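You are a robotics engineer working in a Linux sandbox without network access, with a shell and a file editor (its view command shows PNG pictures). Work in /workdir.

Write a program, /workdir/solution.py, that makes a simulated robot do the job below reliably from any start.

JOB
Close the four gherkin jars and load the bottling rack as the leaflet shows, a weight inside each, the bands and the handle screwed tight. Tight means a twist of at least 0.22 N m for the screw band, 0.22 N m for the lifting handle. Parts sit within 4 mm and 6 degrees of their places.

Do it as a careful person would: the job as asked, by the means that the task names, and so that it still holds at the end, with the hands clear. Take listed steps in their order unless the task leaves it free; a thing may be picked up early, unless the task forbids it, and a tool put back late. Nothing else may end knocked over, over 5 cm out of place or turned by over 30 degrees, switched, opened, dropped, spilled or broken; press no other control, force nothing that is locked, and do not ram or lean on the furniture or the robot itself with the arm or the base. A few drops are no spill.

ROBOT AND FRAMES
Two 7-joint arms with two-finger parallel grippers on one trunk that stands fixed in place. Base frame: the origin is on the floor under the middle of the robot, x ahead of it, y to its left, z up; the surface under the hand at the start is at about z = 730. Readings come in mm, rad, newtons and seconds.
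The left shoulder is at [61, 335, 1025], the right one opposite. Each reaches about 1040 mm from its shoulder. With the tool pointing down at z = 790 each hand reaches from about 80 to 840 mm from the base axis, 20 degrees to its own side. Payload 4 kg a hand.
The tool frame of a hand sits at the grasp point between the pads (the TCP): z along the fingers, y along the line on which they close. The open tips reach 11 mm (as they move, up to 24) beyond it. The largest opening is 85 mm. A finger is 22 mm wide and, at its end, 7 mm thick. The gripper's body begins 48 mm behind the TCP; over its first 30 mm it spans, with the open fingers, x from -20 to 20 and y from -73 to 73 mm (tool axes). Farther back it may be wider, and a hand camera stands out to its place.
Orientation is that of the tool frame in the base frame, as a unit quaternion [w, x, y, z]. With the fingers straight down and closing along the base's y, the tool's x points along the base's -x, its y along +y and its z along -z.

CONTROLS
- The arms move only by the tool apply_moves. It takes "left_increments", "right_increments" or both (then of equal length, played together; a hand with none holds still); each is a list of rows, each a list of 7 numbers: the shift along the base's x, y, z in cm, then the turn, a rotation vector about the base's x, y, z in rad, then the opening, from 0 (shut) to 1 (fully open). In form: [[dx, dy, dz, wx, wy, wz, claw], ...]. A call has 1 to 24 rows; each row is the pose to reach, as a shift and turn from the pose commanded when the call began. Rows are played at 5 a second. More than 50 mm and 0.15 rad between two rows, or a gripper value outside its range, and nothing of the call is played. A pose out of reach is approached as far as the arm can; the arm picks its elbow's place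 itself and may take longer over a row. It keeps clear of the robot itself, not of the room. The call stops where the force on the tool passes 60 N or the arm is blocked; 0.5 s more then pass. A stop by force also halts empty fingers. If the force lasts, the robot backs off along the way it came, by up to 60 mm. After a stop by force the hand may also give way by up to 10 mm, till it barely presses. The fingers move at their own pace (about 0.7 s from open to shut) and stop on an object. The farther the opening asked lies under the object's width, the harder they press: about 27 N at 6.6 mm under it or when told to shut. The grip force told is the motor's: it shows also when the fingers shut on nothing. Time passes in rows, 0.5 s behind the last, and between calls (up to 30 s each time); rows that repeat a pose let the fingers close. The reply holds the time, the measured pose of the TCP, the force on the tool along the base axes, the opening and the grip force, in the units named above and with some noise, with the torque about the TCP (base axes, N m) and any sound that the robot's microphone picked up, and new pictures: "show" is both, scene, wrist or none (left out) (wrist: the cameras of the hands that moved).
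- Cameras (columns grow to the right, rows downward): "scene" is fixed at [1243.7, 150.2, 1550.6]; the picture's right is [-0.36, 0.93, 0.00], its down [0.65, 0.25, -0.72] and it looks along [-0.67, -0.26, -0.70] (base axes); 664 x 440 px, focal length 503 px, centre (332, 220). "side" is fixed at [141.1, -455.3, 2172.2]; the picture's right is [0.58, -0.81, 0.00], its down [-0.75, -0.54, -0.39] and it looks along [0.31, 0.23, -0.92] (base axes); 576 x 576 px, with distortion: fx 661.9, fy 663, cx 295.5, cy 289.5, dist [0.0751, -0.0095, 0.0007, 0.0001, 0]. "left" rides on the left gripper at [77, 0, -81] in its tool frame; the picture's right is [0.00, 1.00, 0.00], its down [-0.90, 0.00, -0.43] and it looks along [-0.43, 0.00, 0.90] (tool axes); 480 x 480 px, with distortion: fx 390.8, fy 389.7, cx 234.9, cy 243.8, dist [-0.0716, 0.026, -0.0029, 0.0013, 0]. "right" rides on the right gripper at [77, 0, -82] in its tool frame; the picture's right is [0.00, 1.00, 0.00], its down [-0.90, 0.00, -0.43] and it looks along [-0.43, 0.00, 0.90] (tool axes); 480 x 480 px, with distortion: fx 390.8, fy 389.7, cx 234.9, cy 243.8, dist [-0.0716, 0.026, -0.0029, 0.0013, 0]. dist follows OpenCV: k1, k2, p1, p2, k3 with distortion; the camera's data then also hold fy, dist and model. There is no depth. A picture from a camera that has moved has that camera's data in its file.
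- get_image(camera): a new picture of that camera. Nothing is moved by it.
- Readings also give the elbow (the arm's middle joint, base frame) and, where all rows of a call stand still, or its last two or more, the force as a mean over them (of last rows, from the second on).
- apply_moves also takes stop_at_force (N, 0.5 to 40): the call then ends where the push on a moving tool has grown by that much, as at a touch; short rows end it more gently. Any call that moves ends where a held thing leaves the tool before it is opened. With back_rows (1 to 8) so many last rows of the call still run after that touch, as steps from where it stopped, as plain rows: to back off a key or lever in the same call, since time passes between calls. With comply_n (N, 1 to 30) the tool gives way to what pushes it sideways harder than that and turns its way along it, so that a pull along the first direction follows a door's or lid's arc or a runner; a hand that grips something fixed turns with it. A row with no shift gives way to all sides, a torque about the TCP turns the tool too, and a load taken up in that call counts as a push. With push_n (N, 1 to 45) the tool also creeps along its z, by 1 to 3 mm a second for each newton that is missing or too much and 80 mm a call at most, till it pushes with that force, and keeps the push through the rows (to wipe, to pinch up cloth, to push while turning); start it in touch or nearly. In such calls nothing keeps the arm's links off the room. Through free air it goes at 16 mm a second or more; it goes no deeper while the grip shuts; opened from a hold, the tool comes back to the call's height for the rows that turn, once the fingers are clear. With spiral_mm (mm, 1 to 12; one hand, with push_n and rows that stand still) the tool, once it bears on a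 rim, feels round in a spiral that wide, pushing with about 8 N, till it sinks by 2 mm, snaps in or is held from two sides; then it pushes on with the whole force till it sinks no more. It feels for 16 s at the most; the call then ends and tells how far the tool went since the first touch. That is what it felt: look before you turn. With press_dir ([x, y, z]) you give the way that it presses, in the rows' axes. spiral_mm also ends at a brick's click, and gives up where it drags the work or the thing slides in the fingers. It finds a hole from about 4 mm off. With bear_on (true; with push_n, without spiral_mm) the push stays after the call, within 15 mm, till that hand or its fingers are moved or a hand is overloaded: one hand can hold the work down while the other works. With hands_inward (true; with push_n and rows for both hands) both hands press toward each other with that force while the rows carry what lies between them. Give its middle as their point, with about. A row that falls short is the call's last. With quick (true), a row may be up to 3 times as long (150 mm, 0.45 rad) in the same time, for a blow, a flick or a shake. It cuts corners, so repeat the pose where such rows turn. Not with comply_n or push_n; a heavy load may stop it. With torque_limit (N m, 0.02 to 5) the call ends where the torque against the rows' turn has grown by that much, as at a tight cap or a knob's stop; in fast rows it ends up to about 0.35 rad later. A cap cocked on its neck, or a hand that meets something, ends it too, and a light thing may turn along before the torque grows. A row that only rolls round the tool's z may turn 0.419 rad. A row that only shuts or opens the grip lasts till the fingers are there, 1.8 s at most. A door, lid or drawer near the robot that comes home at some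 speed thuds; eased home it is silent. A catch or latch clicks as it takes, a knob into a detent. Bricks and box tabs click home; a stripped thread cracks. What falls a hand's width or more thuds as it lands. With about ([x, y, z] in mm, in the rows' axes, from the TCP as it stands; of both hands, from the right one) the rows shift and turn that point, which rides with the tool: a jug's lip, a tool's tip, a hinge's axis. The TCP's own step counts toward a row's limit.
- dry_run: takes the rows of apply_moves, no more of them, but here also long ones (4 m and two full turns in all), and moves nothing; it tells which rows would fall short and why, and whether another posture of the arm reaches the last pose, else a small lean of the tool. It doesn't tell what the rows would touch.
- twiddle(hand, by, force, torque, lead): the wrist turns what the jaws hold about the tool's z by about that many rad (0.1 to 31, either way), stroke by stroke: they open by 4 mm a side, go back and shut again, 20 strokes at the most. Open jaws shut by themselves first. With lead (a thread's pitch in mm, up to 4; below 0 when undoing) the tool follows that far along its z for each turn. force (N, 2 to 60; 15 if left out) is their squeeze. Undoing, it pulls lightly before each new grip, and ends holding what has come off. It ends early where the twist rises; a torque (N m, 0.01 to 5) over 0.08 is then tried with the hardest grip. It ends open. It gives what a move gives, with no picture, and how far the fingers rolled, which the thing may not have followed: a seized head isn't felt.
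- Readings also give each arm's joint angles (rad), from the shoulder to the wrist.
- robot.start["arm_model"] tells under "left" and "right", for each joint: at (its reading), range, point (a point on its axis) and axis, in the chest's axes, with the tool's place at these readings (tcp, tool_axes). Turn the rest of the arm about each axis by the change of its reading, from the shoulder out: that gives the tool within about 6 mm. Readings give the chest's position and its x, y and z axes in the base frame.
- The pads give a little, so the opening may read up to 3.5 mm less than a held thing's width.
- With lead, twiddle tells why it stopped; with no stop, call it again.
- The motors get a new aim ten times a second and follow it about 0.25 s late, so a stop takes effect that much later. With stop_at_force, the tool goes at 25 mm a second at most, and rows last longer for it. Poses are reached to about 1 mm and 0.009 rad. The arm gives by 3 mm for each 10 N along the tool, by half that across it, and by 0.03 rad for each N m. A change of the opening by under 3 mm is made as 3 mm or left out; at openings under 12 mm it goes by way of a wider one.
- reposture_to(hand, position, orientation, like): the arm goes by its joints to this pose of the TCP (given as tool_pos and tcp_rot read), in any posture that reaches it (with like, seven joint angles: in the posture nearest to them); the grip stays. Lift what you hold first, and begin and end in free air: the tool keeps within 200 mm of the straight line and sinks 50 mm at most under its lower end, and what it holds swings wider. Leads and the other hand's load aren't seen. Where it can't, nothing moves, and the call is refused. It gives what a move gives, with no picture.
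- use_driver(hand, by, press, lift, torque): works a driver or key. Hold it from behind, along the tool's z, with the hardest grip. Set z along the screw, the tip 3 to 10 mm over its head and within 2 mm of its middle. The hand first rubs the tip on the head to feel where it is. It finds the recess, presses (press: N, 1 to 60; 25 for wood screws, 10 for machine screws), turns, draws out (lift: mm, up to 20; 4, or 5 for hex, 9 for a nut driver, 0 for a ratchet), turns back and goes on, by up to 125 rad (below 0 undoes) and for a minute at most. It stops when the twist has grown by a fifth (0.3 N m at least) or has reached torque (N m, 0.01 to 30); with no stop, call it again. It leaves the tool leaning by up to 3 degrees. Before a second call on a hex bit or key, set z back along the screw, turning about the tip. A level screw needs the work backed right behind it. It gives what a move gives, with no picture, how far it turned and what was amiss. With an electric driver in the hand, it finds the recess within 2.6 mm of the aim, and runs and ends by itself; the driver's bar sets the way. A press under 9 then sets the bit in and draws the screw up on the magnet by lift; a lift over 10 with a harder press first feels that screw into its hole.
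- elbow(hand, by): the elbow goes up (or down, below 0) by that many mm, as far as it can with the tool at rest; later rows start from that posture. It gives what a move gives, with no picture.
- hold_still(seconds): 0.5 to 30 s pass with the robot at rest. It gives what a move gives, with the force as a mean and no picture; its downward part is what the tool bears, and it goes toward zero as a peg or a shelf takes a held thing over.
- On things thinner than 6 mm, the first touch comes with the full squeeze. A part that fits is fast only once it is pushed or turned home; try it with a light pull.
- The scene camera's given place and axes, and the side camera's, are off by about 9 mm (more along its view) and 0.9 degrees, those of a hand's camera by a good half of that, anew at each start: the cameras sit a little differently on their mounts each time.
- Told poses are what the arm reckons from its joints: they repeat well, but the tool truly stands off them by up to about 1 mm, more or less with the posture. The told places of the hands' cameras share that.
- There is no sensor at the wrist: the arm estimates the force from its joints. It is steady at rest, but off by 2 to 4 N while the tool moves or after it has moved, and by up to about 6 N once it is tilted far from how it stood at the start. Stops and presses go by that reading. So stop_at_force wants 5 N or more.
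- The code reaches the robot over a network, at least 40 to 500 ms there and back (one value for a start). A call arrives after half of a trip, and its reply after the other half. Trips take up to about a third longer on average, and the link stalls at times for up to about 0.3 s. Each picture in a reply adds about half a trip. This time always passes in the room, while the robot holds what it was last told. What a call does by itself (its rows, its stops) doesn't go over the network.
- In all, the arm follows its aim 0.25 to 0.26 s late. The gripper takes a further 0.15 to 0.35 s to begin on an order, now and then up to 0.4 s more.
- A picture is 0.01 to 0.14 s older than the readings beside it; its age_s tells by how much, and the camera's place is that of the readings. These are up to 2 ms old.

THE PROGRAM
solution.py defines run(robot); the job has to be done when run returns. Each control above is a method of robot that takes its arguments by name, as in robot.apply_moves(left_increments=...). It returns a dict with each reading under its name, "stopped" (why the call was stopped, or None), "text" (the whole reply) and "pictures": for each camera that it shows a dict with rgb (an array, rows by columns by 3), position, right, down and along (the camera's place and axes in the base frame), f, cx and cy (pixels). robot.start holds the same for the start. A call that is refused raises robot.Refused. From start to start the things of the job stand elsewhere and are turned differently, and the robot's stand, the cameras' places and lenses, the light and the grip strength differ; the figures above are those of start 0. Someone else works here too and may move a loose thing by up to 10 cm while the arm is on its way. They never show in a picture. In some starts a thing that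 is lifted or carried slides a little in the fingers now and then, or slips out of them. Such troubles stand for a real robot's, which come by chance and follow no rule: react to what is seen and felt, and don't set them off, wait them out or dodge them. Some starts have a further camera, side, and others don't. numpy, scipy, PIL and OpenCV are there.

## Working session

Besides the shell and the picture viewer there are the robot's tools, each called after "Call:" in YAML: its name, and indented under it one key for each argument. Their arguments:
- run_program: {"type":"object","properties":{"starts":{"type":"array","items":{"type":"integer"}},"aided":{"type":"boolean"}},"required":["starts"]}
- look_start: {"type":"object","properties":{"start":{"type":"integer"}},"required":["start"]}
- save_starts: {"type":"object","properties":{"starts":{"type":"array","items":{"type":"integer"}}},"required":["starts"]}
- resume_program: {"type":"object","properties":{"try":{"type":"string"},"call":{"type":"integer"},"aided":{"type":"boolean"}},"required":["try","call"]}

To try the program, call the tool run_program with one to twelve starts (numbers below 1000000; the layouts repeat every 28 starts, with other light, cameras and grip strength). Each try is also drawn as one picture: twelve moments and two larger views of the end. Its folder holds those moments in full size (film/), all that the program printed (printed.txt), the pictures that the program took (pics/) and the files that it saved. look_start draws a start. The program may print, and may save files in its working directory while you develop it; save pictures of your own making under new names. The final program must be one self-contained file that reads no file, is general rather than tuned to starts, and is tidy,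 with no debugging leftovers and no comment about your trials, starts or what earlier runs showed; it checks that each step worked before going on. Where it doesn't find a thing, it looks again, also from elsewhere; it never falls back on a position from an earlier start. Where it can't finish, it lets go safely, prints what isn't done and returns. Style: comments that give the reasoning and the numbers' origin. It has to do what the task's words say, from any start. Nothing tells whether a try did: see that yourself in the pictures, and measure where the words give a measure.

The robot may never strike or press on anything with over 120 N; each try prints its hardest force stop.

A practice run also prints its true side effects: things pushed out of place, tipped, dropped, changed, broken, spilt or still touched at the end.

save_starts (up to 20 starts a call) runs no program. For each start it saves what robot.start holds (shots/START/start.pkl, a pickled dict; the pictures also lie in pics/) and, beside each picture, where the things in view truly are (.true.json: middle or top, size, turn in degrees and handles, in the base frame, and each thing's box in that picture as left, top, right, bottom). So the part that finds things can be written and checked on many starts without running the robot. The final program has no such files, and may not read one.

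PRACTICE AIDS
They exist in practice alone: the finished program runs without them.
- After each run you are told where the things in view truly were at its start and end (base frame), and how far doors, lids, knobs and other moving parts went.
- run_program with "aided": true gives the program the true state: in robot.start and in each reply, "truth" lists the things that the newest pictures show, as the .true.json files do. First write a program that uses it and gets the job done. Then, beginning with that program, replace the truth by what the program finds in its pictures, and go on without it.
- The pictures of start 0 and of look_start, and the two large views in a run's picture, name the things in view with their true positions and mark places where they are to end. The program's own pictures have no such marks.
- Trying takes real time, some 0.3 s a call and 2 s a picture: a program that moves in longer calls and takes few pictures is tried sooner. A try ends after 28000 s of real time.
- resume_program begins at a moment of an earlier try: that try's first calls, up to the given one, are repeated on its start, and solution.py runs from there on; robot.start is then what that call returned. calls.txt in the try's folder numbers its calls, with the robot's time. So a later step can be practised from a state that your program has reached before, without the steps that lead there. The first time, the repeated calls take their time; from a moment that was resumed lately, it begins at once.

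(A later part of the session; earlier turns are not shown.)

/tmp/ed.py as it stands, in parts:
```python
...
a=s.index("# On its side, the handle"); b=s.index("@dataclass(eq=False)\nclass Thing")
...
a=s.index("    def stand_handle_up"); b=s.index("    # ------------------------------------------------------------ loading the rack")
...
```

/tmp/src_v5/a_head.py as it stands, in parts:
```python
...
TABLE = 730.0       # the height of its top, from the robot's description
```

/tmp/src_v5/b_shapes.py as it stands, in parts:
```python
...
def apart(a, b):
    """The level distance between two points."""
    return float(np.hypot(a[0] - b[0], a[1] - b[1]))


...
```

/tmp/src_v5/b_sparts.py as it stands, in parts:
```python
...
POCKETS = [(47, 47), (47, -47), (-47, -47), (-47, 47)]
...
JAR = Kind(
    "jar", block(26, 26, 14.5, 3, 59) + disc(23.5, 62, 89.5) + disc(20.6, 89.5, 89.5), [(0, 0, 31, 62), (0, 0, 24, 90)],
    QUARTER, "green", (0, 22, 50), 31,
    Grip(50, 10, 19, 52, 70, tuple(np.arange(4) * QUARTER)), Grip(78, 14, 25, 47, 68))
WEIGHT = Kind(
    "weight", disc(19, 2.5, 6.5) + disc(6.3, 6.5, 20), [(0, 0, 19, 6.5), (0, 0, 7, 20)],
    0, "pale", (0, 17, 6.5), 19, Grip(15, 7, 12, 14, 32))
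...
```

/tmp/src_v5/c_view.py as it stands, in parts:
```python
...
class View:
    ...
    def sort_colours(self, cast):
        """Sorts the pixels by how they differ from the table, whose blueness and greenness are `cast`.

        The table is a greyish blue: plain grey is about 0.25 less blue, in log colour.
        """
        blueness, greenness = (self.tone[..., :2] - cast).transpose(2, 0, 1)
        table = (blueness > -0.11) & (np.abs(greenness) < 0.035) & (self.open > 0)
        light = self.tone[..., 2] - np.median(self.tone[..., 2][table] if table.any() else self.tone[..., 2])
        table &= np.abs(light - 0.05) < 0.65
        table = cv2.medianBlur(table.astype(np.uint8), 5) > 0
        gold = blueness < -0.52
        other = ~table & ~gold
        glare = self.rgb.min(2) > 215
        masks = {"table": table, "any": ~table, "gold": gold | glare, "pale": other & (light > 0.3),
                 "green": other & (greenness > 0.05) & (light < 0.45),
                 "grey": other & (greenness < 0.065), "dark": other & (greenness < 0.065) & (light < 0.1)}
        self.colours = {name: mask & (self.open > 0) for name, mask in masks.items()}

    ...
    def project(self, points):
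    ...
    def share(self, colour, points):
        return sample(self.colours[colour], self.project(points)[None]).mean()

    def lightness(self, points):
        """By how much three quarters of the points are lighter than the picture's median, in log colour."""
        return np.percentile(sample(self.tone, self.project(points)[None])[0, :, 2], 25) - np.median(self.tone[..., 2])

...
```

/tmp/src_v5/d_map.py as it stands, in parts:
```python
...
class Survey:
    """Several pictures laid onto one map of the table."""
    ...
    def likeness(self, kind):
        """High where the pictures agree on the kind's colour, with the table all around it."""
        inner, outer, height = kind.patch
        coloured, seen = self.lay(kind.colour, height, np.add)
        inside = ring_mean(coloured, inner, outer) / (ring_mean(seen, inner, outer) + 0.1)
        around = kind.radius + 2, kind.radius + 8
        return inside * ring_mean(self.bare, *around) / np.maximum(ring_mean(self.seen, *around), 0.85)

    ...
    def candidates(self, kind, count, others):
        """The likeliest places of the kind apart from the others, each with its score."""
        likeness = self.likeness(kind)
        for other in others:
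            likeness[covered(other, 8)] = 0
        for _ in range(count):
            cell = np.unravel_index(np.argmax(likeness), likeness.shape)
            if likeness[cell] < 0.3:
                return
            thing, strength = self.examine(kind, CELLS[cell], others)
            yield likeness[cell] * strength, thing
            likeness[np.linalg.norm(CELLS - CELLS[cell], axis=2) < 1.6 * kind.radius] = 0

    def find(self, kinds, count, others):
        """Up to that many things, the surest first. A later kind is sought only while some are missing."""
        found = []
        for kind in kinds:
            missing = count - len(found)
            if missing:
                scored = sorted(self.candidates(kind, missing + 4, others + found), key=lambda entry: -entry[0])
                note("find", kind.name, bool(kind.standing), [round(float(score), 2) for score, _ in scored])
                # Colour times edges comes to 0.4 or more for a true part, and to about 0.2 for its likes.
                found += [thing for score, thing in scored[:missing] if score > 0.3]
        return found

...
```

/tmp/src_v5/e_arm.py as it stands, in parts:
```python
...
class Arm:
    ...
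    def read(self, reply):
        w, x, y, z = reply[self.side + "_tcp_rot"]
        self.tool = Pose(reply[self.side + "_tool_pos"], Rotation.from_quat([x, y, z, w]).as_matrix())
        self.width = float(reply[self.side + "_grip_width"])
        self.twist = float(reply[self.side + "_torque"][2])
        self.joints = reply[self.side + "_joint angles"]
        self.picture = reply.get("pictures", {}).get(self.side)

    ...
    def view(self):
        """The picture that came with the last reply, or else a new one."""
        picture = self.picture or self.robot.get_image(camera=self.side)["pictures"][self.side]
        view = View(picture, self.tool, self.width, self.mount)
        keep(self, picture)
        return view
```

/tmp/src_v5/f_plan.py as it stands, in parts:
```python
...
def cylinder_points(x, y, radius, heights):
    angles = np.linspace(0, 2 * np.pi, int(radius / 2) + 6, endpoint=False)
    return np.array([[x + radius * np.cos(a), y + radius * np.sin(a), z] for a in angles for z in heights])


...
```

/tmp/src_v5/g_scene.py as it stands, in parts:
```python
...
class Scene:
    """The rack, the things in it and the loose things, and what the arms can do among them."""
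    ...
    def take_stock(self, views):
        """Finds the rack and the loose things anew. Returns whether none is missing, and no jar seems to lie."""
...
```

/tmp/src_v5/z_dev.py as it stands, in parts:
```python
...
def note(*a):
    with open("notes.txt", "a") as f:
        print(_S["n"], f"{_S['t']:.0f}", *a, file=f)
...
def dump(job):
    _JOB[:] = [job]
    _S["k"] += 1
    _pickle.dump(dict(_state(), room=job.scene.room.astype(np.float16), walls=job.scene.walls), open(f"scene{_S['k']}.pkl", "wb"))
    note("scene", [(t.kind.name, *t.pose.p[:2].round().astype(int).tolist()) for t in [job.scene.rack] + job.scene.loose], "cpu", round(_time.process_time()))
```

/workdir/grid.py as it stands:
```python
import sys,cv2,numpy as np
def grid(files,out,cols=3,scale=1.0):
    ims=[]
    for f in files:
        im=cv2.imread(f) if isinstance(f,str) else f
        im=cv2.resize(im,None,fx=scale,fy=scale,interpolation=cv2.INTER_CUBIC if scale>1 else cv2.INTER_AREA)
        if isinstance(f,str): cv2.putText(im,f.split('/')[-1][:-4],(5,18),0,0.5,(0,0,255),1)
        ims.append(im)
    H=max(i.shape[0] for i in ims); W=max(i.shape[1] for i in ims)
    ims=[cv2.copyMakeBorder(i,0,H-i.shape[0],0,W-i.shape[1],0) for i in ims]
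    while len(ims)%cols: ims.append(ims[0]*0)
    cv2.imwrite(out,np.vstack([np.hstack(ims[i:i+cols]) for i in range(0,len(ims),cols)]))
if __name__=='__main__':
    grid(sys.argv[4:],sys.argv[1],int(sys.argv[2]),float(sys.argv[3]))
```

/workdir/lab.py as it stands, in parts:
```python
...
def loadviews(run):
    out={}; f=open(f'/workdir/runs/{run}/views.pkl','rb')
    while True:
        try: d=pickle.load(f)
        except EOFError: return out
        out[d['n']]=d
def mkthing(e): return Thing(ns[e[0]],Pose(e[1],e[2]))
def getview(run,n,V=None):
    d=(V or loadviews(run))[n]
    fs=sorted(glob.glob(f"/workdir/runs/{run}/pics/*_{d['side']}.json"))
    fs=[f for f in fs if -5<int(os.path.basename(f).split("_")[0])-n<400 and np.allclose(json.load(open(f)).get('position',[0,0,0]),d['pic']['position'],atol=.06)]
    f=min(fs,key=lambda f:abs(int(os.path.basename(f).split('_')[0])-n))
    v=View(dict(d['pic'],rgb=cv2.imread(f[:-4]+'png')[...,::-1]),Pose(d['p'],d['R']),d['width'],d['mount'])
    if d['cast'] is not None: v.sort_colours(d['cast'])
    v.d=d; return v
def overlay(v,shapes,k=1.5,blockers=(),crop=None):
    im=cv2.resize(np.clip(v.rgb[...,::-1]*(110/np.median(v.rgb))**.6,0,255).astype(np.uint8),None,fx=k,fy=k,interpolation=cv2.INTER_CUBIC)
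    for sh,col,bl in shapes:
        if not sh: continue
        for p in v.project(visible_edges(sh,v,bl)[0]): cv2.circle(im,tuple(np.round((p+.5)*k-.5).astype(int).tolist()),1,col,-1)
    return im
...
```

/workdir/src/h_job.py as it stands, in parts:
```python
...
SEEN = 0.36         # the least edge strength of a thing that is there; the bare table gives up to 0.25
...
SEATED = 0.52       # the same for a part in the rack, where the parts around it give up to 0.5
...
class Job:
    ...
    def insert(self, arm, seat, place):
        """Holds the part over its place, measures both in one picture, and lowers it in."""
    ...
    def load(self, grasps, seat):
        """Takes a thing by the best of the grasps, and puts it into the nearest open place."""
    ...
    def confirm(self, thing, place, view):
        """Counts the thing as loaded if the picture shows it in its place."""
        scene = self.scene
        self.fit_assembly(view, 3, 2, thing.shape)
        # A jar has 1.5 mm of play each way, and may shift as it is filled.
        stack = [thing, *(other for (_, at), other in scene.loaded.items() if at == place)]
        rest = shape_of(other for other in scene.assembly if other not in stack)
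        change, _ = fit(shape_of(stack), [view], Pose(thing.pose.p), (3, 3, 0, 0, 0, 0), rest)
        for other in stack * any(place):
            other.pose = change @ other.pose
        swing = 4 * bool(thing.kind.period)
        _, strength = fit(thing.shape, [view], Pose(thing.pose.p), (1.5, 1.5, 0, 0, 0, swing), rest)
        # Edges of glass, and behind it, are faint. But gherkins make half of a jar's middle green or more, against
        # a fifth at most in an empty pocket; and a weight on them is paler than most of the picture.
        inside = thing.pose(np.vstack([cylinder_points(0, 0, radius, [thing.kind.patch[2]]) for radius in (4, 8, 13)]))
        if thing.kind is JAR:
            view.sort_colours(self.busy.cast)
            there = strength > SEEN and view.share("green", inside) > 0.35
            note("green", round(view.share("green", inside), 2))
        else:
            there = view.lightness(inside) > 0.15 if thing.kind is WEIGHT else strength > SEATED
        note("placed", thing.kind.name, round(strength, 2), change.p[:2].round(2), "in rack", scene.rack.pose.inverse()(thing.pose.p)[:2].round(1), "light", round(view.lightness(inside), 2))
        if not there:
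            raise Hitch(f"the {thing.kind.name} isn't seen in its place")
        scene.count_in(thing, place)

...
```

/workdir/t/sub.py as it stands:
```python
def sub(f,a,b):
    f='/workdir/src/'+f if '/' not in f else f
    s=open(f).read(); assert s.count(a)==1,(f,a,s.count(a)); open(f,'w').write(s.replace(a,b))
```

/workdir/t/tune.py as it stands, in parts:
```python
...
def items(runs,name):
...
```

View /workdir/runs/026_start1029/film.png

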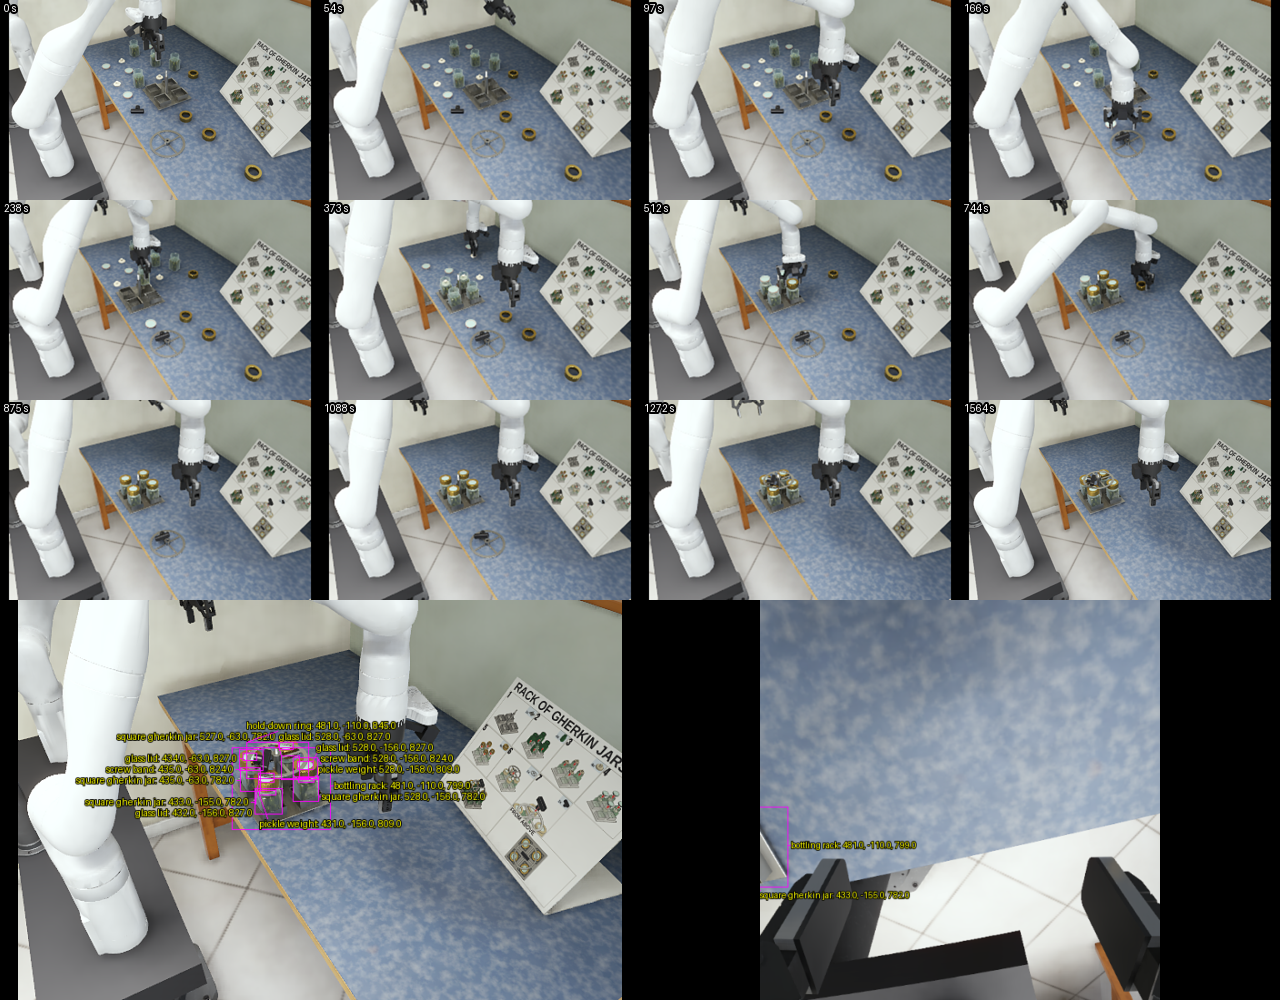

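```bash
cd /workdir && export PYTHONPATH=$PYTHONPATH:/workdir; grep -h "find ring" runs/0*/notes.txt | awk '{print $6}' | tr -d '[,' | sort -n | tr '\n' ' '; echo; for k in band lid weight jar handle rack; do echo -n "$k: "; for f in runs/02[0-6]*/notes.txt; do grep -m1 "find $k" $f | sed 's/.*\[//; s/\]//' | awk -F', ' -v k=$k '{n=(k=="handle"||k=="rack")?1:4; printf "%s/%s\n", $n, $(n+1)}'; done | sort | head -8 | tr '\n' ' '; echo; done; python3 - <<'E'
from lab import *
run='026_start1029'; V=loadviews(run); ims=[];ms=[]
cast=[V[n]['cast'] for n in V if V[n]['side']=='right' and V[n]['cast'] is not None][0]
for n in sorted(V):
    if n<=38 and V[n]['side']=='right':
        v=getview(run,n,V); v.sort_colours(cast); p=v.project(np.array([450,-422,733.]))
        if v.open[int(np.clip(p[1],0,479)),int(np.clip(p[0],0,479))]:
            x,y=np.clip(p-110,0,260).astype(int); c=lambda a:cv2.resize(a[y:y+220,x:x+220],None,fx=1.4,fy=1.4)
            ims.append(c(overlay(v,[],1))); m=np.zeros((480,480,3),np.uint8); m[v.colours['table']]=(120,60,0); m[v.colours['grey']]=255; m[v.colours['gold']]=(0,200,255); m[v.colours['green']]=(0,200,0); ms.append(c(m))
print(len(ims),cast); grid.grid(ims[:6]+ms[:6],'/tmp/g.png',min(6,len(ims)))
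E
```

```text
                             0.0] 0.04 0.05] 0.06 0.06 0.06] 0.06] 0.06] 0.07 0.07 0.07 0.07 0.07 0.07 0.07 0.07 0.07 0.07 0.07 0.07 0.07 0.07 0.07 0.07 0.07 0.07 0.07 0.07 0.07 0.07] 0.07] 0.07] 0.07] 0.07] 0.07] 0.07] 0.07] 0.07] 0.08 0.08 0.08 0.08 0.08 0.08 0.08 0.08 0.08 0.08 0.08 0.08 0.08 0.08 0.08 0.08 0.08 0.08 0.08 0.08 0.08 0.08 0.08 0.08 0.08 0.08 0.08 0.08 0.08 0.08 0.08 0.08 0.08 0.08 0.08 0.08 0.08 0.08 0.08 0.08 0.08 0.08 0.08] 0.08] 0.08] 0.08] 0.09 0.09 0.09 0.09 0.09 0.09 0.09 0.09 0.09 0.09 0.09 0.09 0.09 0.09 0.09 0.09 0.09 0.09 0.09 0.09 0.09 0.09 0.09 0.09 0.09 0.09 0.09 0.09 0.09 0.09 0.09 0.09 0.09 0.09 0.09 0.09 0.09 0.09 0.09 0.09 0.09 0.09 0.09 0.09 0.09 0.09 0.09 0.09 0.09 0.09 0.09 0.09 0.09 0.09 0.09] 0.09] 0.1 0.1 0.1 0.1 0.1 0.1 0.1 0.1 0.1 0.1 0.1 0.1 0.1 0.1 0.1 0.1 0.1 0.1] 0.11 0.11 0.11 0.11 0.11 0.11 0.11 0.11 0.12 0.12 0.12] 0.13 0.13 0.14 0.24 0.27 0.29 0.29 0.31 0.31 0.33 0.45 0.5 0.52 0.64 0.68 0.68 0.69 0.72 0.72 0.72 0.73 0.73 0.73 0.73 0.74 0.74 0.74 0.74 0.76 0.76 0.76 0.76 0.77 0.77 0.77 0.77 0.77 0.77 0.77 0.78 
band: 0.42/0.1 0.42/0.14 0.45/ 0.45/0.07 0.45/0.09 0.46/ 0.46/ 0.46/ 
lid: 0.41/0.19 0.49/0.12 0.51/0.19 0.54/0.2 0.54/0.22 0.58/0.12 0.59/0.2 0.6/0.2 
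weight: 0.47/0.16 0.5/0.13 0.52/0.12 0.53/0.16 0.55/0.14 0.55/0.17 0.56/0.17 0.6/0.14 
jar: 0.16/0.15 0.17/0.16 0.36/0.14 0.36/0.14 0.37/0.14 0.42/0.1 0.42/0.16 0.44/0.13 
handle: 0.49/0.17 0.5/0.17 0.5/0.38 0.53/0.16 0.53/0.21 0.53/0.52 0.54/0.14 0.54/0.16 
rack: 0.53/0.17 0.58/0.16 0.58/0.17 0.59/0.16 0.59/0.16 0.59/0.17 0.59/0.18 0.59/0.18 
10 [ 0.10699689 -0.00371781]
```

View /tmp/g.png

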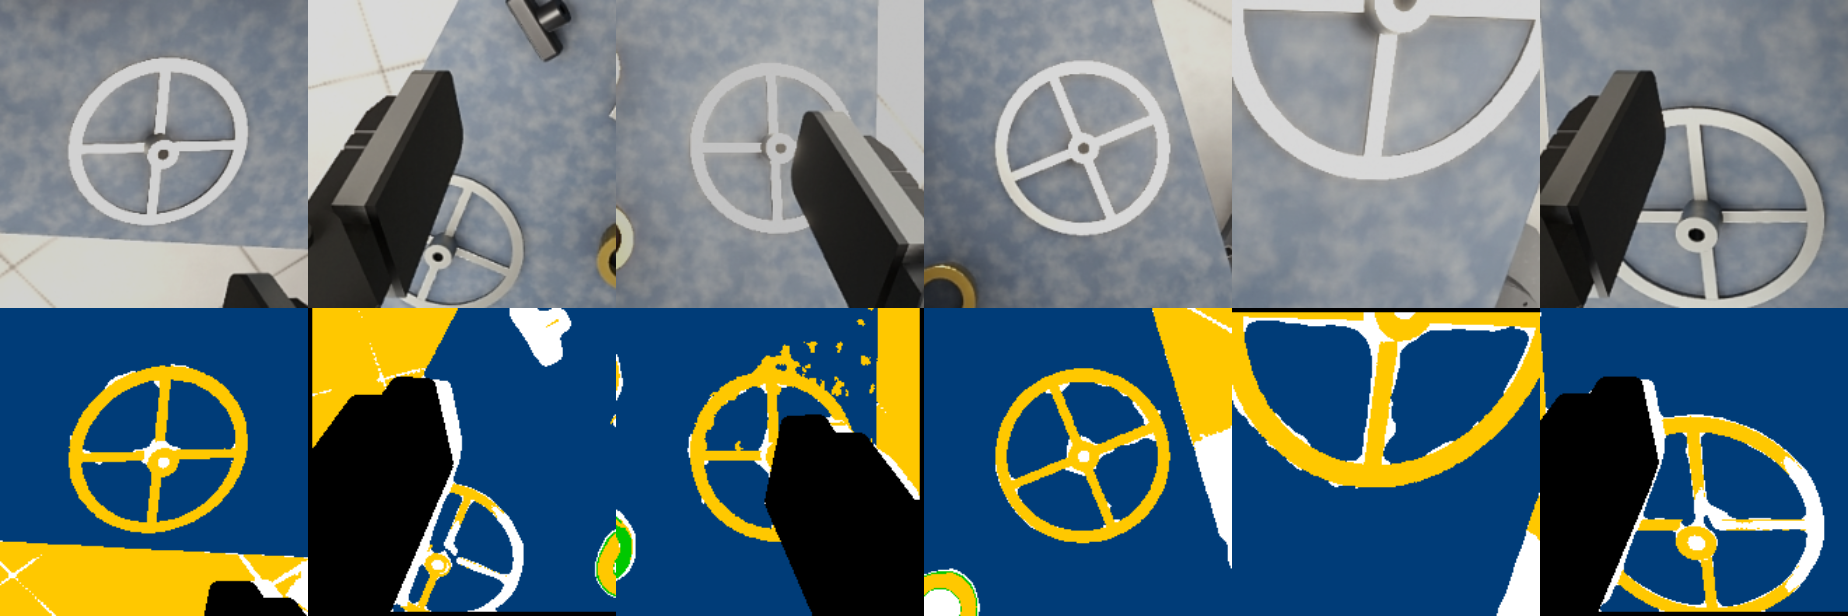

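```bash
cd /workdir && export PYTHONPATH=$PYTHONPATH:/workdir; cat > t/ev_cast.py <<'E'
from lab import *
def first_views(run):
    V=loadviews(run); out=[]
    for side in ('left','right'):
        ks=[n for n in sorted(V) if V[n]['side']==side]; cal=[V[n] for n in ks if V[n]['cast'] is not None]
        if not cal: continue
        for n in ks[:9]:
            V[n]=dict(V[n],mount=cal[0]['mount'],cast=cal[0]['cast']); out.append(getview(run,n,V))
    return out
RUNS=[d.split('/')[-1] for d in sorted(glob.glob('/workdir/runs/02[04-9]_*')+glob.glob('/workdir/runs/01[78]_*')) if os.path.exists(d+'/views.pkl')]
if __name__=='__main__':
  for run in RUNS:
    try: vs=first_views(run)
    except Exception as e: print(run,'ERR',e); continue
    o=[]
    for g in (vs[:9],vs[9:]):
        if not g: continue
        t=[v.rgb.min(2)[v.colours['table']] for v in g]
        o.append('cast %5.2f %5.2f med %3d..%3d >215 %.2f >240 %.2f'%(*g[0].d['cast'],min(map(np.median,t)),max(map(np.median,t)),max((x>215).mean() for x in t),max((x>240).mean() for x in t)))
    print(run[:3]+run[9:].rjust(5),' | '.join(o),flush=True)
E
python3 t/ev_cast.py
```

```text
017   17 cast  0.14 -0.01 med  69..102 >215 0.00 >240 0.00 | cast  0.24  0.00 med  71.. 99 >215 0.00 >240 0.00
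017    2 cast  0.26  0.01 med  75.. 94 >215 0.00 >240 0.00 | cast  0.14 -0.00 med  70.. 96 >215 0.00 >240 0.00
017   25 cast  0.23  0.02 med  81..106 >215 0.00 >240 0.00 | cast  0.11  0.02 med  69..112 >215 0.00 >240 0.00
017   29 cast  0.18  0.03 med  81..118 >215 0.01 >240 0.00 | cast  0.18  0.02 med  65.. 94 >215 0.00 >240 0.00
017   35 cast  0.24 -0.02 med  69..111 >215 0.00 >240 0.00 | cast  0.26 -0.02 med  72..107 >215 0.00 >240 0.00
017   42 cast  0.19  0.01 med  63..103 >215 0.00 >240 0.00 | cast  0.31  0.05 med  80..124 >215 0.00 >240 0.00
018   17 cast  0.14 -0.01 med  69..102 >215 0.00 >240 0.00 | cast  0.24  0.00 med  71.. 92 >215 0.00 >240 0.00
018    2 cast  0.26  0.01 med  75.. 94 >215 0.00 >240 0.00 | cast  0.14 -0.00 med  70.. 96 >215 0.00 >240 0.00
018   25 cast  0.23  0.02 med  81..106 >215 0.00 >240 0.00 | cast  0.11  0.02 med  69..112 >215 0.00 >240 0.00
018   35 cast  0.24 -0.02 med  70..111 >215 0.00 >240 0.00 | cast  0.26 -0.02 med  72..106 >215 0.00 >240 0.00
018   42 cast  0.19  0.01 med  63..103 >215 0.00 >240 0.00 | cast  0.31  0.05 med  80..124 >215 0.00 >240 0.00
020  100 cast  0.14  0.01 med  72..116 >215 0.00 >240 0.00 | cast  0.18 -0.00 med  79..118 >215 0.00 >240 0.00
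020  101 cast  0.27  0.01 med  81..112 >215 0.00 >240 0.00 | cast  0.20 -0.00 med  79..101 >215 0.00 >240 0.00
020  102 
020  103 cast  0.19  0.00 med  71..103 >215 0.00 >240 0.00 | cast  0.22  0.00 med  62..103 >215 0.00 >240 0.00
020  104 cast  0.16  0.04 med  78..107 >215 0.00 >240 0.00 | cast  0.21  0.02 med  77..106 >215 0.00 >240 0.00
020  105 cast  0.24  0.03 med  64.. 98 >215 0.00 >240 0.00 | cast  0.24 -0.00 med  60.. 89 >215 0.00 >240 0.00
020  106 cast  0.24  0.03 med  83..106 >215 0.00 >240 0.00 | cast  0.18  0.02 med  73..101 >215 0.00 >240 0.00
020  108 cast  0.22  0.01 med  60..103 >215 0.00 >240 0.00 | cast  0.00 -0.02 med  81.. 96 >215 0.00 >240 0.00
020   25 cast  0.23  0.02 med  81..106 >215 0.00 >240 0.00 | cast  0.11  0.02 med  70..112 >215 0.00 >240 0.00
020   35 
024  102 cast  0.35 -0.00 med  53..104 >215 0.00 >240 0.00 | cast  0.26 -0.02 med  81..119 >215 0.00 >240 0.00
024  103 cast  0.19  0.00 med  71..103 >215 0.00 >240 0.00 | cast  0.22  0.00 med  62..103 >215 0.00 >240 0.00
024  104 cast  0.16  0.04 med  78..107 >215 0.00 >240 0.00 | cast  0.21  0.02 med  77..106 >215 0.00 >240 0.00
024  106 cast  0.24  0.03 med  82..105 >215 0.00 >240 0.00 | cast  0.18  0.02 med  73..101 >215 0.00 >240 0.00
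024  108 cast  0.22  0.01 med  60..103 >215 0.00 >240 0.00 | cast  0.01 -0.02 med  81.. 96 >215 0.00 >240 0.00
024   35 cast  0.24 -0.02 med  70..111 >215 0.00 >240 0.00 | cast  0.26 -0.02 med  72..107 >215 0.00 >240 0.00
025 1008 cast  0.15  0.05 med  74..107 >215 0.00 >240 0.00 | cast  0.19  0.01 med  70..108 >215 0.00 >240 0.00
025 1013 cast  0.23  0.01 med  76..101 >215 0.00 >240 0.00 | cast  0.18  0.00 med  71..103 >215 0.00 >240 0.00
025 1016 cast  0.28  0.01 med  69..101 >215 0.00 >240 0.00 | cast  0.33  0.01 med  86.. 96 >215 0.00 >240 0.00
025 1018 cast  0.26  0.01 med  90..136 >215 0.00 >240 0.00 | cast  0.23 -0.01 med  75..124 >215 0.00 >240 0.00
025 1019 cast  0.22  0.01 med  71.. 97 >215 0.00 >240 0.00 | cast  0.26  0.00 med  74..103 >215 0.00 >240 0.00
025 1023 cast  0.31 -0.02 med  53.. 80 >215 0.00 >240 0.00 | cast  0.32 -0.03 med  56.. 96 >215 0.00 >240 0.00
025 1024 cast  0.24  0.03 med  63..108 >215 0.00 >240 0.00 | cast  0.23  0.02 med  75..125 >215 0.00 >240 0.00
026 1009 cast  0.15 -0.00 med  87..138 >215 0.00 >240 0.00 | cast  0.14  0.00 med  79..142 >215 0.00 >240 0.00
026 1010 cast  0.24  0.01 med  72.. 99 >215 0.00 >240 0.00 | cast  0.28  0.01 med  63.. 92 >215 0.00 >240 0.00
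026 1011 cast  0.17 -0.00 med  68.. 87 >215 0.00 >240 0.00 | cast  0.26  0.02 med  55.. 88 >215 0.00 >240 0.00
026 1012 cast  0.24  0.03 med  70..104 >215 0.00 >240 0.00 | cast  0.28  0.02 med  75..112 >215 0.00 >240 0.00
026 1029 cast  0.20 -0.01 med  87..144 >215 0.00 >240 0.00 | cast  0.11 -0.00 med  66..156 >215 0.08 >240 0.08
026 1034 cast  0.08 -0.02 med  75..116 >215 0.00 >240 0.00 | cast  0.17 -0.01 med  68..110 >215 0.00 >240 0.00
026 1035 cast  0.26 -0.01 med  69.. 97 >215 0.00 >240 0.00 | cast  0.28 -0.01 med  67.. 93 >215 0.00 >240 0.00
```

```bash
cd /workdir && export PYTHONPATH=$PYTHONPATH:/workdir; python3 - <<'E'
import sys; sys.path.insert(0,'t')
from sub import sub
sub('c_view.py','''        table = (blueness > -0.11) & (np.abs(greenness) < 0.035) & (self.open > 0)
''','''        # Overexposed metal is white whatever its colour and the camera's cast; the table is never that bright.
        glare = self.rgb.min(2) > 215
        table = (blueness > -0.11) & (np.abs(greenness) < 0.035) & ~glare & (self.open > 0)
''')
sub('c_view.py','''        other = ~table & ~gold
        glare = self.rgb.min(2) > 215
''','''        other = ~table & ~gold
''')
E
cat > t/ev_find.py <<'E'
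from lab import *
sys.path.insert(0,'t'); from ev_cast import first_views,RUNS
import types
seen={}
for r in RUNS: seen[r.split('start')[1]]=r
runs=sorted(seen.values())[int(sys.argv[1])::2]
out={}
for run in runs:
    vs=first_views(run)
    if len(vs)<18: continue
    rec=[]
    old=Survey.examine
    def ex(self,kind,xy,others):
        t,s=old(self,kind,xy,others); rec.append([kind.name+('L' if kind.standing else ''),s,t.pose.p[:2]]); return t,s
    oldc=Survey.candidates
    def cand(self,*a):
        for sc,t in oldc(self,*a): rec[-1].append(sc); yield sc,t
    Survey.examine=ex; Survey.candidates=cand
    sc=Scene([]); ok=sc.take_stock(vs)
    Survey.examine=old; Survey.candidates=oldc
    things=[sc.rack]+sc.loose
    out[run]=[(k,s,score,any(np.allclose(t.pose.p[:2],p,atol=.01) for t in things)) for k,s,p,score in rec]
    print(run,ok,end='; ',flush=True)
pickle.dump(out,open(f'/tmp/find{sys.argv[1]}.pkl','wb'))
E
cat > t/ev_find2.py <<'E'
import pickle,numpy as np
D={**pickle.load(open('/tmp/find0.pkl','rb')),**pickle.load(open('/tmp/find1.pkl','rb'))}
for k in ('rack','band','lid','weight','jar','ring','handleL','handle','jarL'):
    T=[(sc,s,sc/s,r[9:]) for r,L in D.items() for kk,s,sc,t in L if kk==k and t]; F=[(sc,s,sc/max(s,1e-6),r[9:]) for r,L in D.items() for kk,s,sc,t in L if kk==k and not t]
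    f=lambda L:' '.join('%.2f=%.2fx%.2f(%s)'%e for e in L)
    if T: print(k,len(T),'TRUE low',f(sorted(T)[:4]),'| weakest edges',f(sorted(T,key=lambda e:e[1])[:2]))
    if F: print('    FALSE high',f(sorted(F)[::-1][:3]),'| strongest edges',f(sorted(F,key=lambda e:-e[1])[:3]))
E
(python3 t/ev_find.py 0 & python3 t/ev_find.py 1; wait) | tr ';' '\n' | grep -c True; python3 t/ev_find2.py
```

```text
28
rack 28 TRUE low 0.53=0.56x0.94(100) 0.58=0.60x0.96(1024) 0.58=0.62x0.93(1008) 0.59=0.60x0.98(1018) | weakest edges 0.53=0.56x0.94(100) 0.58=0.60x0.96(1024)
    FALSE high 0.19=0.35x0.55(17) 0.19=0.34x0.55(1034) 0.19=0.31x0.60(1012) | strongest edges 0.19=0.37x0.51(105) 0.18=0.36x0.50(1035) 0.19=0.35x0.55(17)
band 112 TRUE low 0.42=0.75x0.56(25) 0.42=0.75x0.56(1009) 0.45=0.74x0.61(1029) 0.45=0.82x0.56(1019) | weakest edges 0.66=0.71x0.94(1013) 0.63=0.71x0.88(1024)
    FALSE high 0.19=0.46x0.42(1018) 0.18=0.36x0.49(1018) 0.16=0.40x0.40(1029) | strongest edges 0.19=0.46x0.42(1018) 0.16=0.40x0.40(1029) 0.12=0.40x0.30(25)
lid 112 TRUE low 0.41=0.67x0.62(100) 0.48=0.77x0.63(100) 0.50=0.83x0.60(2) 0.51=0.79x0.65(1009) | weakest edges 0.51=0.63x0.81(100) 0.41=0.67x0.62(100)
    FALSE high 0.27=0.50x0.53(102) 0.25=0.52x0.49(1012) 0.25=0.50x0.49(1019) | strongest edges 0.23=0.56x0.41(1013) 0.22=0.55x0.40(1010) 0.23=0.55x0.41(102)
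weight 112 TRUE low 0.47=0.68x0.69(1024) 0.50=0.56x0.89(1029) 0.52=0.75x0.70(1029) 0.53=0.59x0.91(100) | weakest edges 0.50=0.56x0.89(1029) 0.53=0.59x0.91(100)
    FALSE high 0.21=0.48x0.44(1011) 0.21=0.44x0.47(105) 0.19=0.42x0.44(1008) | strongest edges 0.21=0.48x0.44(1011) 0.21=0.44x0.47(105) 0.18=0.43x0.42(2)
jar 112 TRUE low 0.36=0.64x0.57(108) 0.42=0.50x0.84(1009) 0.42=0.64x0.66(105) 0.44=0.65x0.67(1016) | weakest edges 0.42=0.50x0.84(1009) 0.47=0.53x0.89(100)
    FALSE high 0.17=0.29x0.59(1018) 0.16=0.30x0.53(106) 0.16=0.30x0.53(1023) | strongest edges 0.10=0.32x0.32(17) 0.11=0.32x0.34(103) 0.13=0.31x0.41(1013)
ring 28 TRUE low 0.52=0.68x0.77(1009) 0.57=0.75x0.76(29) 0.62=0.64x0.97(42) 0.64=0.68x0.93(1024) | weakest edges 0.62=0.64x0.97(42) 0.52=0.68x0.77(1009)
    FALSE high 0.13=0.33x0.38(105) 0.11=0.32x0.35(108) 0.11=0.27x0.39(1018) | strongest edges 0.13=0.33x0.38(105) 0.10=0.33x0.30(1010) 0.11=0.32x0.35(108)
handleL 28 TRUE low 0.49=0.54x0.91(35) 0.50=0.56x0.89(1016) 0.53=0.61x0.87(108) 0.53=0.64x0.83(1024) | weakest edges 0.49=0.54x0.91(35) 0.50=0.56x0.89(1016)
    FALSE high 0.21=0.34x0.62(1018) 0.21=0.39x0.55(1024) 0.20=0.36x0.56(1019) | strongest edges 0.18=0.44x0.41(104) 0.18=0.43x0.43(102) 0.16=0.41x0.39(108)
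```

```bash
cd /workdir && export PYTHONPATH=$PYTHONPATH:/workdir; python3 - <<'E'
import sys; sys.path.insert(0,'t')
from sub import sub
sub('d_map.py','''            yield likeness[cell] * strength, thing
''','''            # Colour counts less than edges, since it depends more on the light.
            yield strength * np.sqrt(likeness[cell]), thing
''')
sub('d_map.py','''                # Colour times edges comes to 0.4 or more for a true part, and to about 0.2 for its likes.
                found += [thing for score, thing in scored[:missing] if score > 0.3]
''','''                # A true part scores 0.45 or more, and its likes up to about 0.35.
                found += [thing for score, thing in scored[:missing] if score > 0.4]
''')
E
grep -E "placed lid|load lid" runs/026_start1011/notes.txt | awk '{print $1,$3,$4}' | tr '\n' ';'; python3 - <<'E'
from lab import *
run='026_start1011'; V=loadviews(run); ims=[]
for n in (116,123,130,145):
    v=getview(run,n,V); im=overlay(v,[],1); p=v.project(np.array([508,19,815.])); cv2.circle(im,tuple(p.round().astype(int).tolist()),60,(0,0,255),1); ims.append(im)
grid.grid(ims,'/tmp/g.png',4)
E
python3 t/rep.py 026_start1009 026_start101 026_start1034 026_start1035| grep -v "not tight"
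```

```text
149 load lid;152 placed lid;156 load lid;159 placed lid;163 load lid;166 placed lid;171 load lid;174 placed lid;== 026_start1009 {'look': 0.2, 'down': 0.58, 'rack': 0.53, 'load': 0.42, 'placed': 0.39} leans [0, 12, 24, 35, 50]
   72 222 look rack right 0.2 [634.6 -8.9] [ 4.5 11.7] -2.5 lean 0 merit 7.4
   72 222 HITCH the rack is no longer where it was
   106 340 look jar left 0.58 [700.3 159.5] [-6.5 -0.7] 10.8 lean 0 merit 6.9
== 026_start1010 {'look': 0.6, 'down': 0.63, 'rack': 0.57, 'load': 0.5, 'placed': 0.45} leans [0, 12, 35, 50]
   106 334 down weight 0.7 [-2.7 -5.5] 0.0
   238 668 load band 0.68 [ 0.3 -0.5 0. ] 0.0 slid 0.73 [-0.8 -0.4 1.3] False
   239 671 insert band (47, -47) try 0 proud 2.2
== 026_start1011 {'look': 0.17, 'down': 0.56, 'rack': 0.58, 'load': 0.49, 'placed': 0.45} leans [0, 12, 24, 35, 50]
   138 393 down weight 0.68 [2.3 6.9] 0.0
   176 494 look band right 0.17 [ 610.1 -300.6] [-10.2 2.2] 0.0 lean 0 merit 8.3
   176 494 HITCH the band is no longer where it was
   197 557 load band 0.74 [ 0.7 0.4 -0. ] -0.0 slid 0.79 [-0.2 0.5 1.2] True
   198 560 insert band (47, -47) try 0 proud 2.2
   344 920 load handle 0.76 [0.7 1.1 0. ] 0.0 slid 0.81 [-1.1 1.1 2.4] False
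== 026_start1012 {'look': 0.63, 'down': 0.63, 'rack': 0.59, 'load': 0.35, 'placed': 0.42} leans [0, 12, 24, 50]
   94 283 insert jar (-47, -47) try 0 proud 6.5
   121 350 load weight 0.59 [-1.9 -0.9 0. ] -0.0 slid 0.59 [-2.3 -1. 0.6] False
   306 806 load ring 0.35 [-0.5 2.6 -0. ] -3.9 slid 0.72 [ 0.1 0.3 -8.3] True
== 026_start1034 {'look': 0.58, 'down': 0.57, 'rack': 0.59, 'load': 0.45, 'placed': 0.42} leans [0, 12, 50]
== 026_start1035 {'look': 0.6, 'down': 0.55, 'rack': 0.54, 'load': 0.48, 'placed': 0.39} leans [0, 12, 24, 50]
```

View /tmp/g.png

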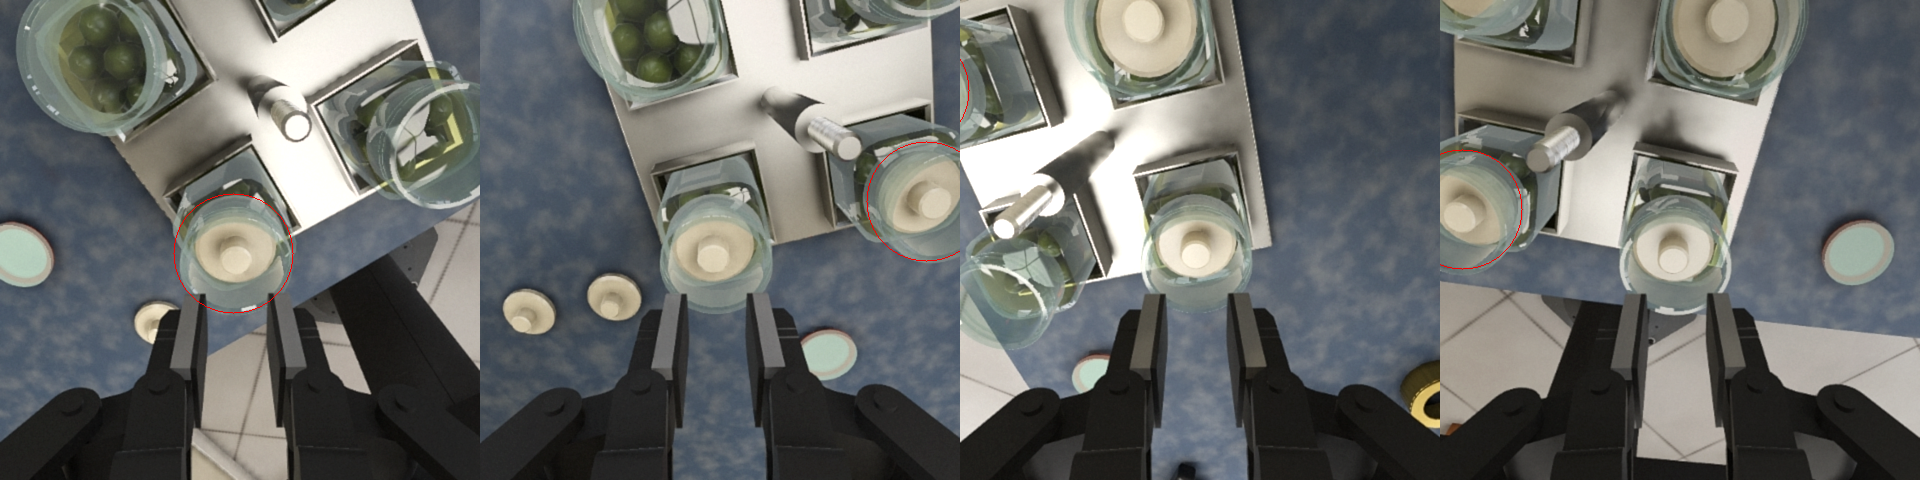

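```bash
cd /workdir && export PYTHONPATH=$PYTHONPATH:/workdir; cat > t/ev_conf.py <<'E'
from lab import *
rows=[]
for d in sorted(glob.glob('/workdir/runs/02[4-9]_*')+glob.glob('/workdir/runs/020_*')):
    run=d.split('/')[-1]; V=loadviews(run)
    for l in open(d+'/notes.txt'):
        w=l.split()
        if w[2]=='placed' and w[3] in('jar','weight') and int(w[0]) in V:
            v=getview(run,int(w[0]),V); xy=v.tool.p[:2]; A=[mkthing(e) for e in v.d['state']['assembly']]
            c=min((A[0].pose([*p,0]) for p in POCKETS),key=lambda p:apart(p,xy))
            pts=lambda z:np.vstack([cylinder_points(c[0],c[1],r,[TABLE+z]) for r in (4,8,13)])
            rows.append((w[3],run[9:],int(w[0]),v.lightness(pts(75.5)),v.share('green',pts(75.5)),v.share('green',pts(57))))
pickle.dump(rows,open('/tmp/conf.pkl','wb'))
for k in('weight','jar'):
    R=[r for r in rows if r[0]==k]; a=np.array([r[3:] for r in R]); print(k,len(R))
    for i,name in enumerate(('light@weight','green@weight','green@jar')): print('  ',name,np.percentile(a[:,i],[0,2,10,50,90,98,100]).round(2))
    s=1 if k=='weight' else -1
    print('  worst light',[(r[1],r[2],round(float(r[3]),2),round(float(r[4]),2)) for r in sorted(R,key=lambda r:s*r[3])[:4]])
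    print('  worst green',[(r[1],r[2],round(float(r[3]),2),round(float(r[4]),2)) for r in sorted(R,key=lambda r:-s*r[4])[:4]])
E
python3 t/ev_conf.py; cat runs/02[04-6]*/notes.txt | awk '$3=="placed"&&($4=="lid"||$4=="ring"||$4=="jar"){print $4,$5}' | sort | awk '{n[$1]++; if(n[$1]<6) a[$1]=a[$1]" "$2} END{for(k in a) print k,n[k],a[k]}'; cat runs/02[04-6]*/notes.txt | awk '$3=="mount"{print $NF}' | sort -n | tail -4 | tr '\n' ' '
```

```text
weight 112
   light@weight [0.21 0.29 0.36 0.49 0.6  0.67 0.71]
   green@weight [0.   0.   0.   0.14 0.23 0.28 0.51]
   green@jar [0.   0.   0.   0.28 0.49 0.59 0.8 ]
  worst light [('1024', 118, 0.21, 0.24), ('1029', 139, 0.21, 0.18), ('102', 129, 0.28, 0.36), ('1024', 85, 0.3, 0.28)]
  worst green [('100', 84, 0.45, 0.51), ('102', 129, 0.28, 0.36), ('103', 111, 0.33, 0.29), ('1024', 85, 0.3, 0.28)]
jar 114
   light@weight [-0.59 -0.53 -0.48 -0.35 -0.13  0.02  0.05]
   green@weight [0.4  0.44 0.54 0.73 1.   1.   1.  ]
   green@jar [0.49 0.51 0.56 0.73 0.93 1.   1.  ]
  worst light [('1012', 89, 0.05, 0.48), ('1019', 46, 0.03, 0.46), ('105', 83, 0.02, 0.57), ('35', 84, 0.01, 0.45)]
  worst green [('104', 53, -0.16, 0.4), ('104', 53, -0.22, 0.42), ('101', 98, -0.16, 0.44), ('35', 84, 0.01, 0.45)]
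jar 114  0.44 0.48 0.48 0.49 0.49
lid 112  0.58 0.59 0.59 0.59 0.59
ring 25  0.61 0.62 0.62 0.63 0.64
0.26 0.27 0.29 0.32 
```

```bash
cd /workdir && export PYTHONPATH=$PYTHONPATH:/workdir; python3 - <<'E'
import pickle,numpy as np,sys
R=pickle.load(open('/tmp/conf.pkl','rb'))
for k in (0,.3,.5,.7,1):
    p=np.array([r[3]-k*r[4] for r in R if r[0]=='weight']); n=np.array([r[3]-k*r[4] for r in R if r[0]=='jar'])
    print(k,p.min().round(2),n.max().round(2),((p.mean()-n.mean())/(p.std()+n.std())).round(2))
sys.path.insert(0,'t')
from sub import sub
s=open('src/h_job.py').read()
a=s.index("        # Edges of glass, and behind it, are faint."); b=s.index('        note("placed"')
s=s[:a]+'''        # Edges of glass, and behind it, are faint. But gherkins make half of a jar's middle green or more, against
        # a fifth at most in an empty pocket; and a weight on them is both lighter and less green than they are.
        inside = thing.pose(np.vstack([cylinder_points(0, 0, radius, [thing.kind.patch[2]]) for radius in (4, 8, 13)]))
        view.sort_colours(self.busy.cast)
        green = view.share("green", inside)
        note("green", round(green, 2))
        if thing.kind is JAR:
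            there = strength > SEEN and green > 0.35
        elif thing.kind is WEIGHT:
            there = view.lightness(inside) - green / 2 > -0.05
        else:
            there = strength > SEATED
'''+s[b:]
open('src/h_job.py','w').write(s)
E
python3 build.py final && python3 t/lint.py; python3 build.py; python3 t/fake.py 1 | tail -1; rm -rf /tmp/src_v6; cp -r src /tmp/src_v6
```

```text
0 0.21 0.05 3.34
0.3 0.14 -0.09 3.35
0.5 0.09 -0.19 3.3
0.7 0.03 -0.29 3.25
1 -0.07 -0.43 3.17
1732 lines
1786 lines
1 ok 2s rows 3124 calls 373 [800. -82.] [570.   0.] jR0* hR0* jL0* RACKR24 RACKR12 RACKR12 RACKR0 jL24* wL35* hR0* hR50*
```

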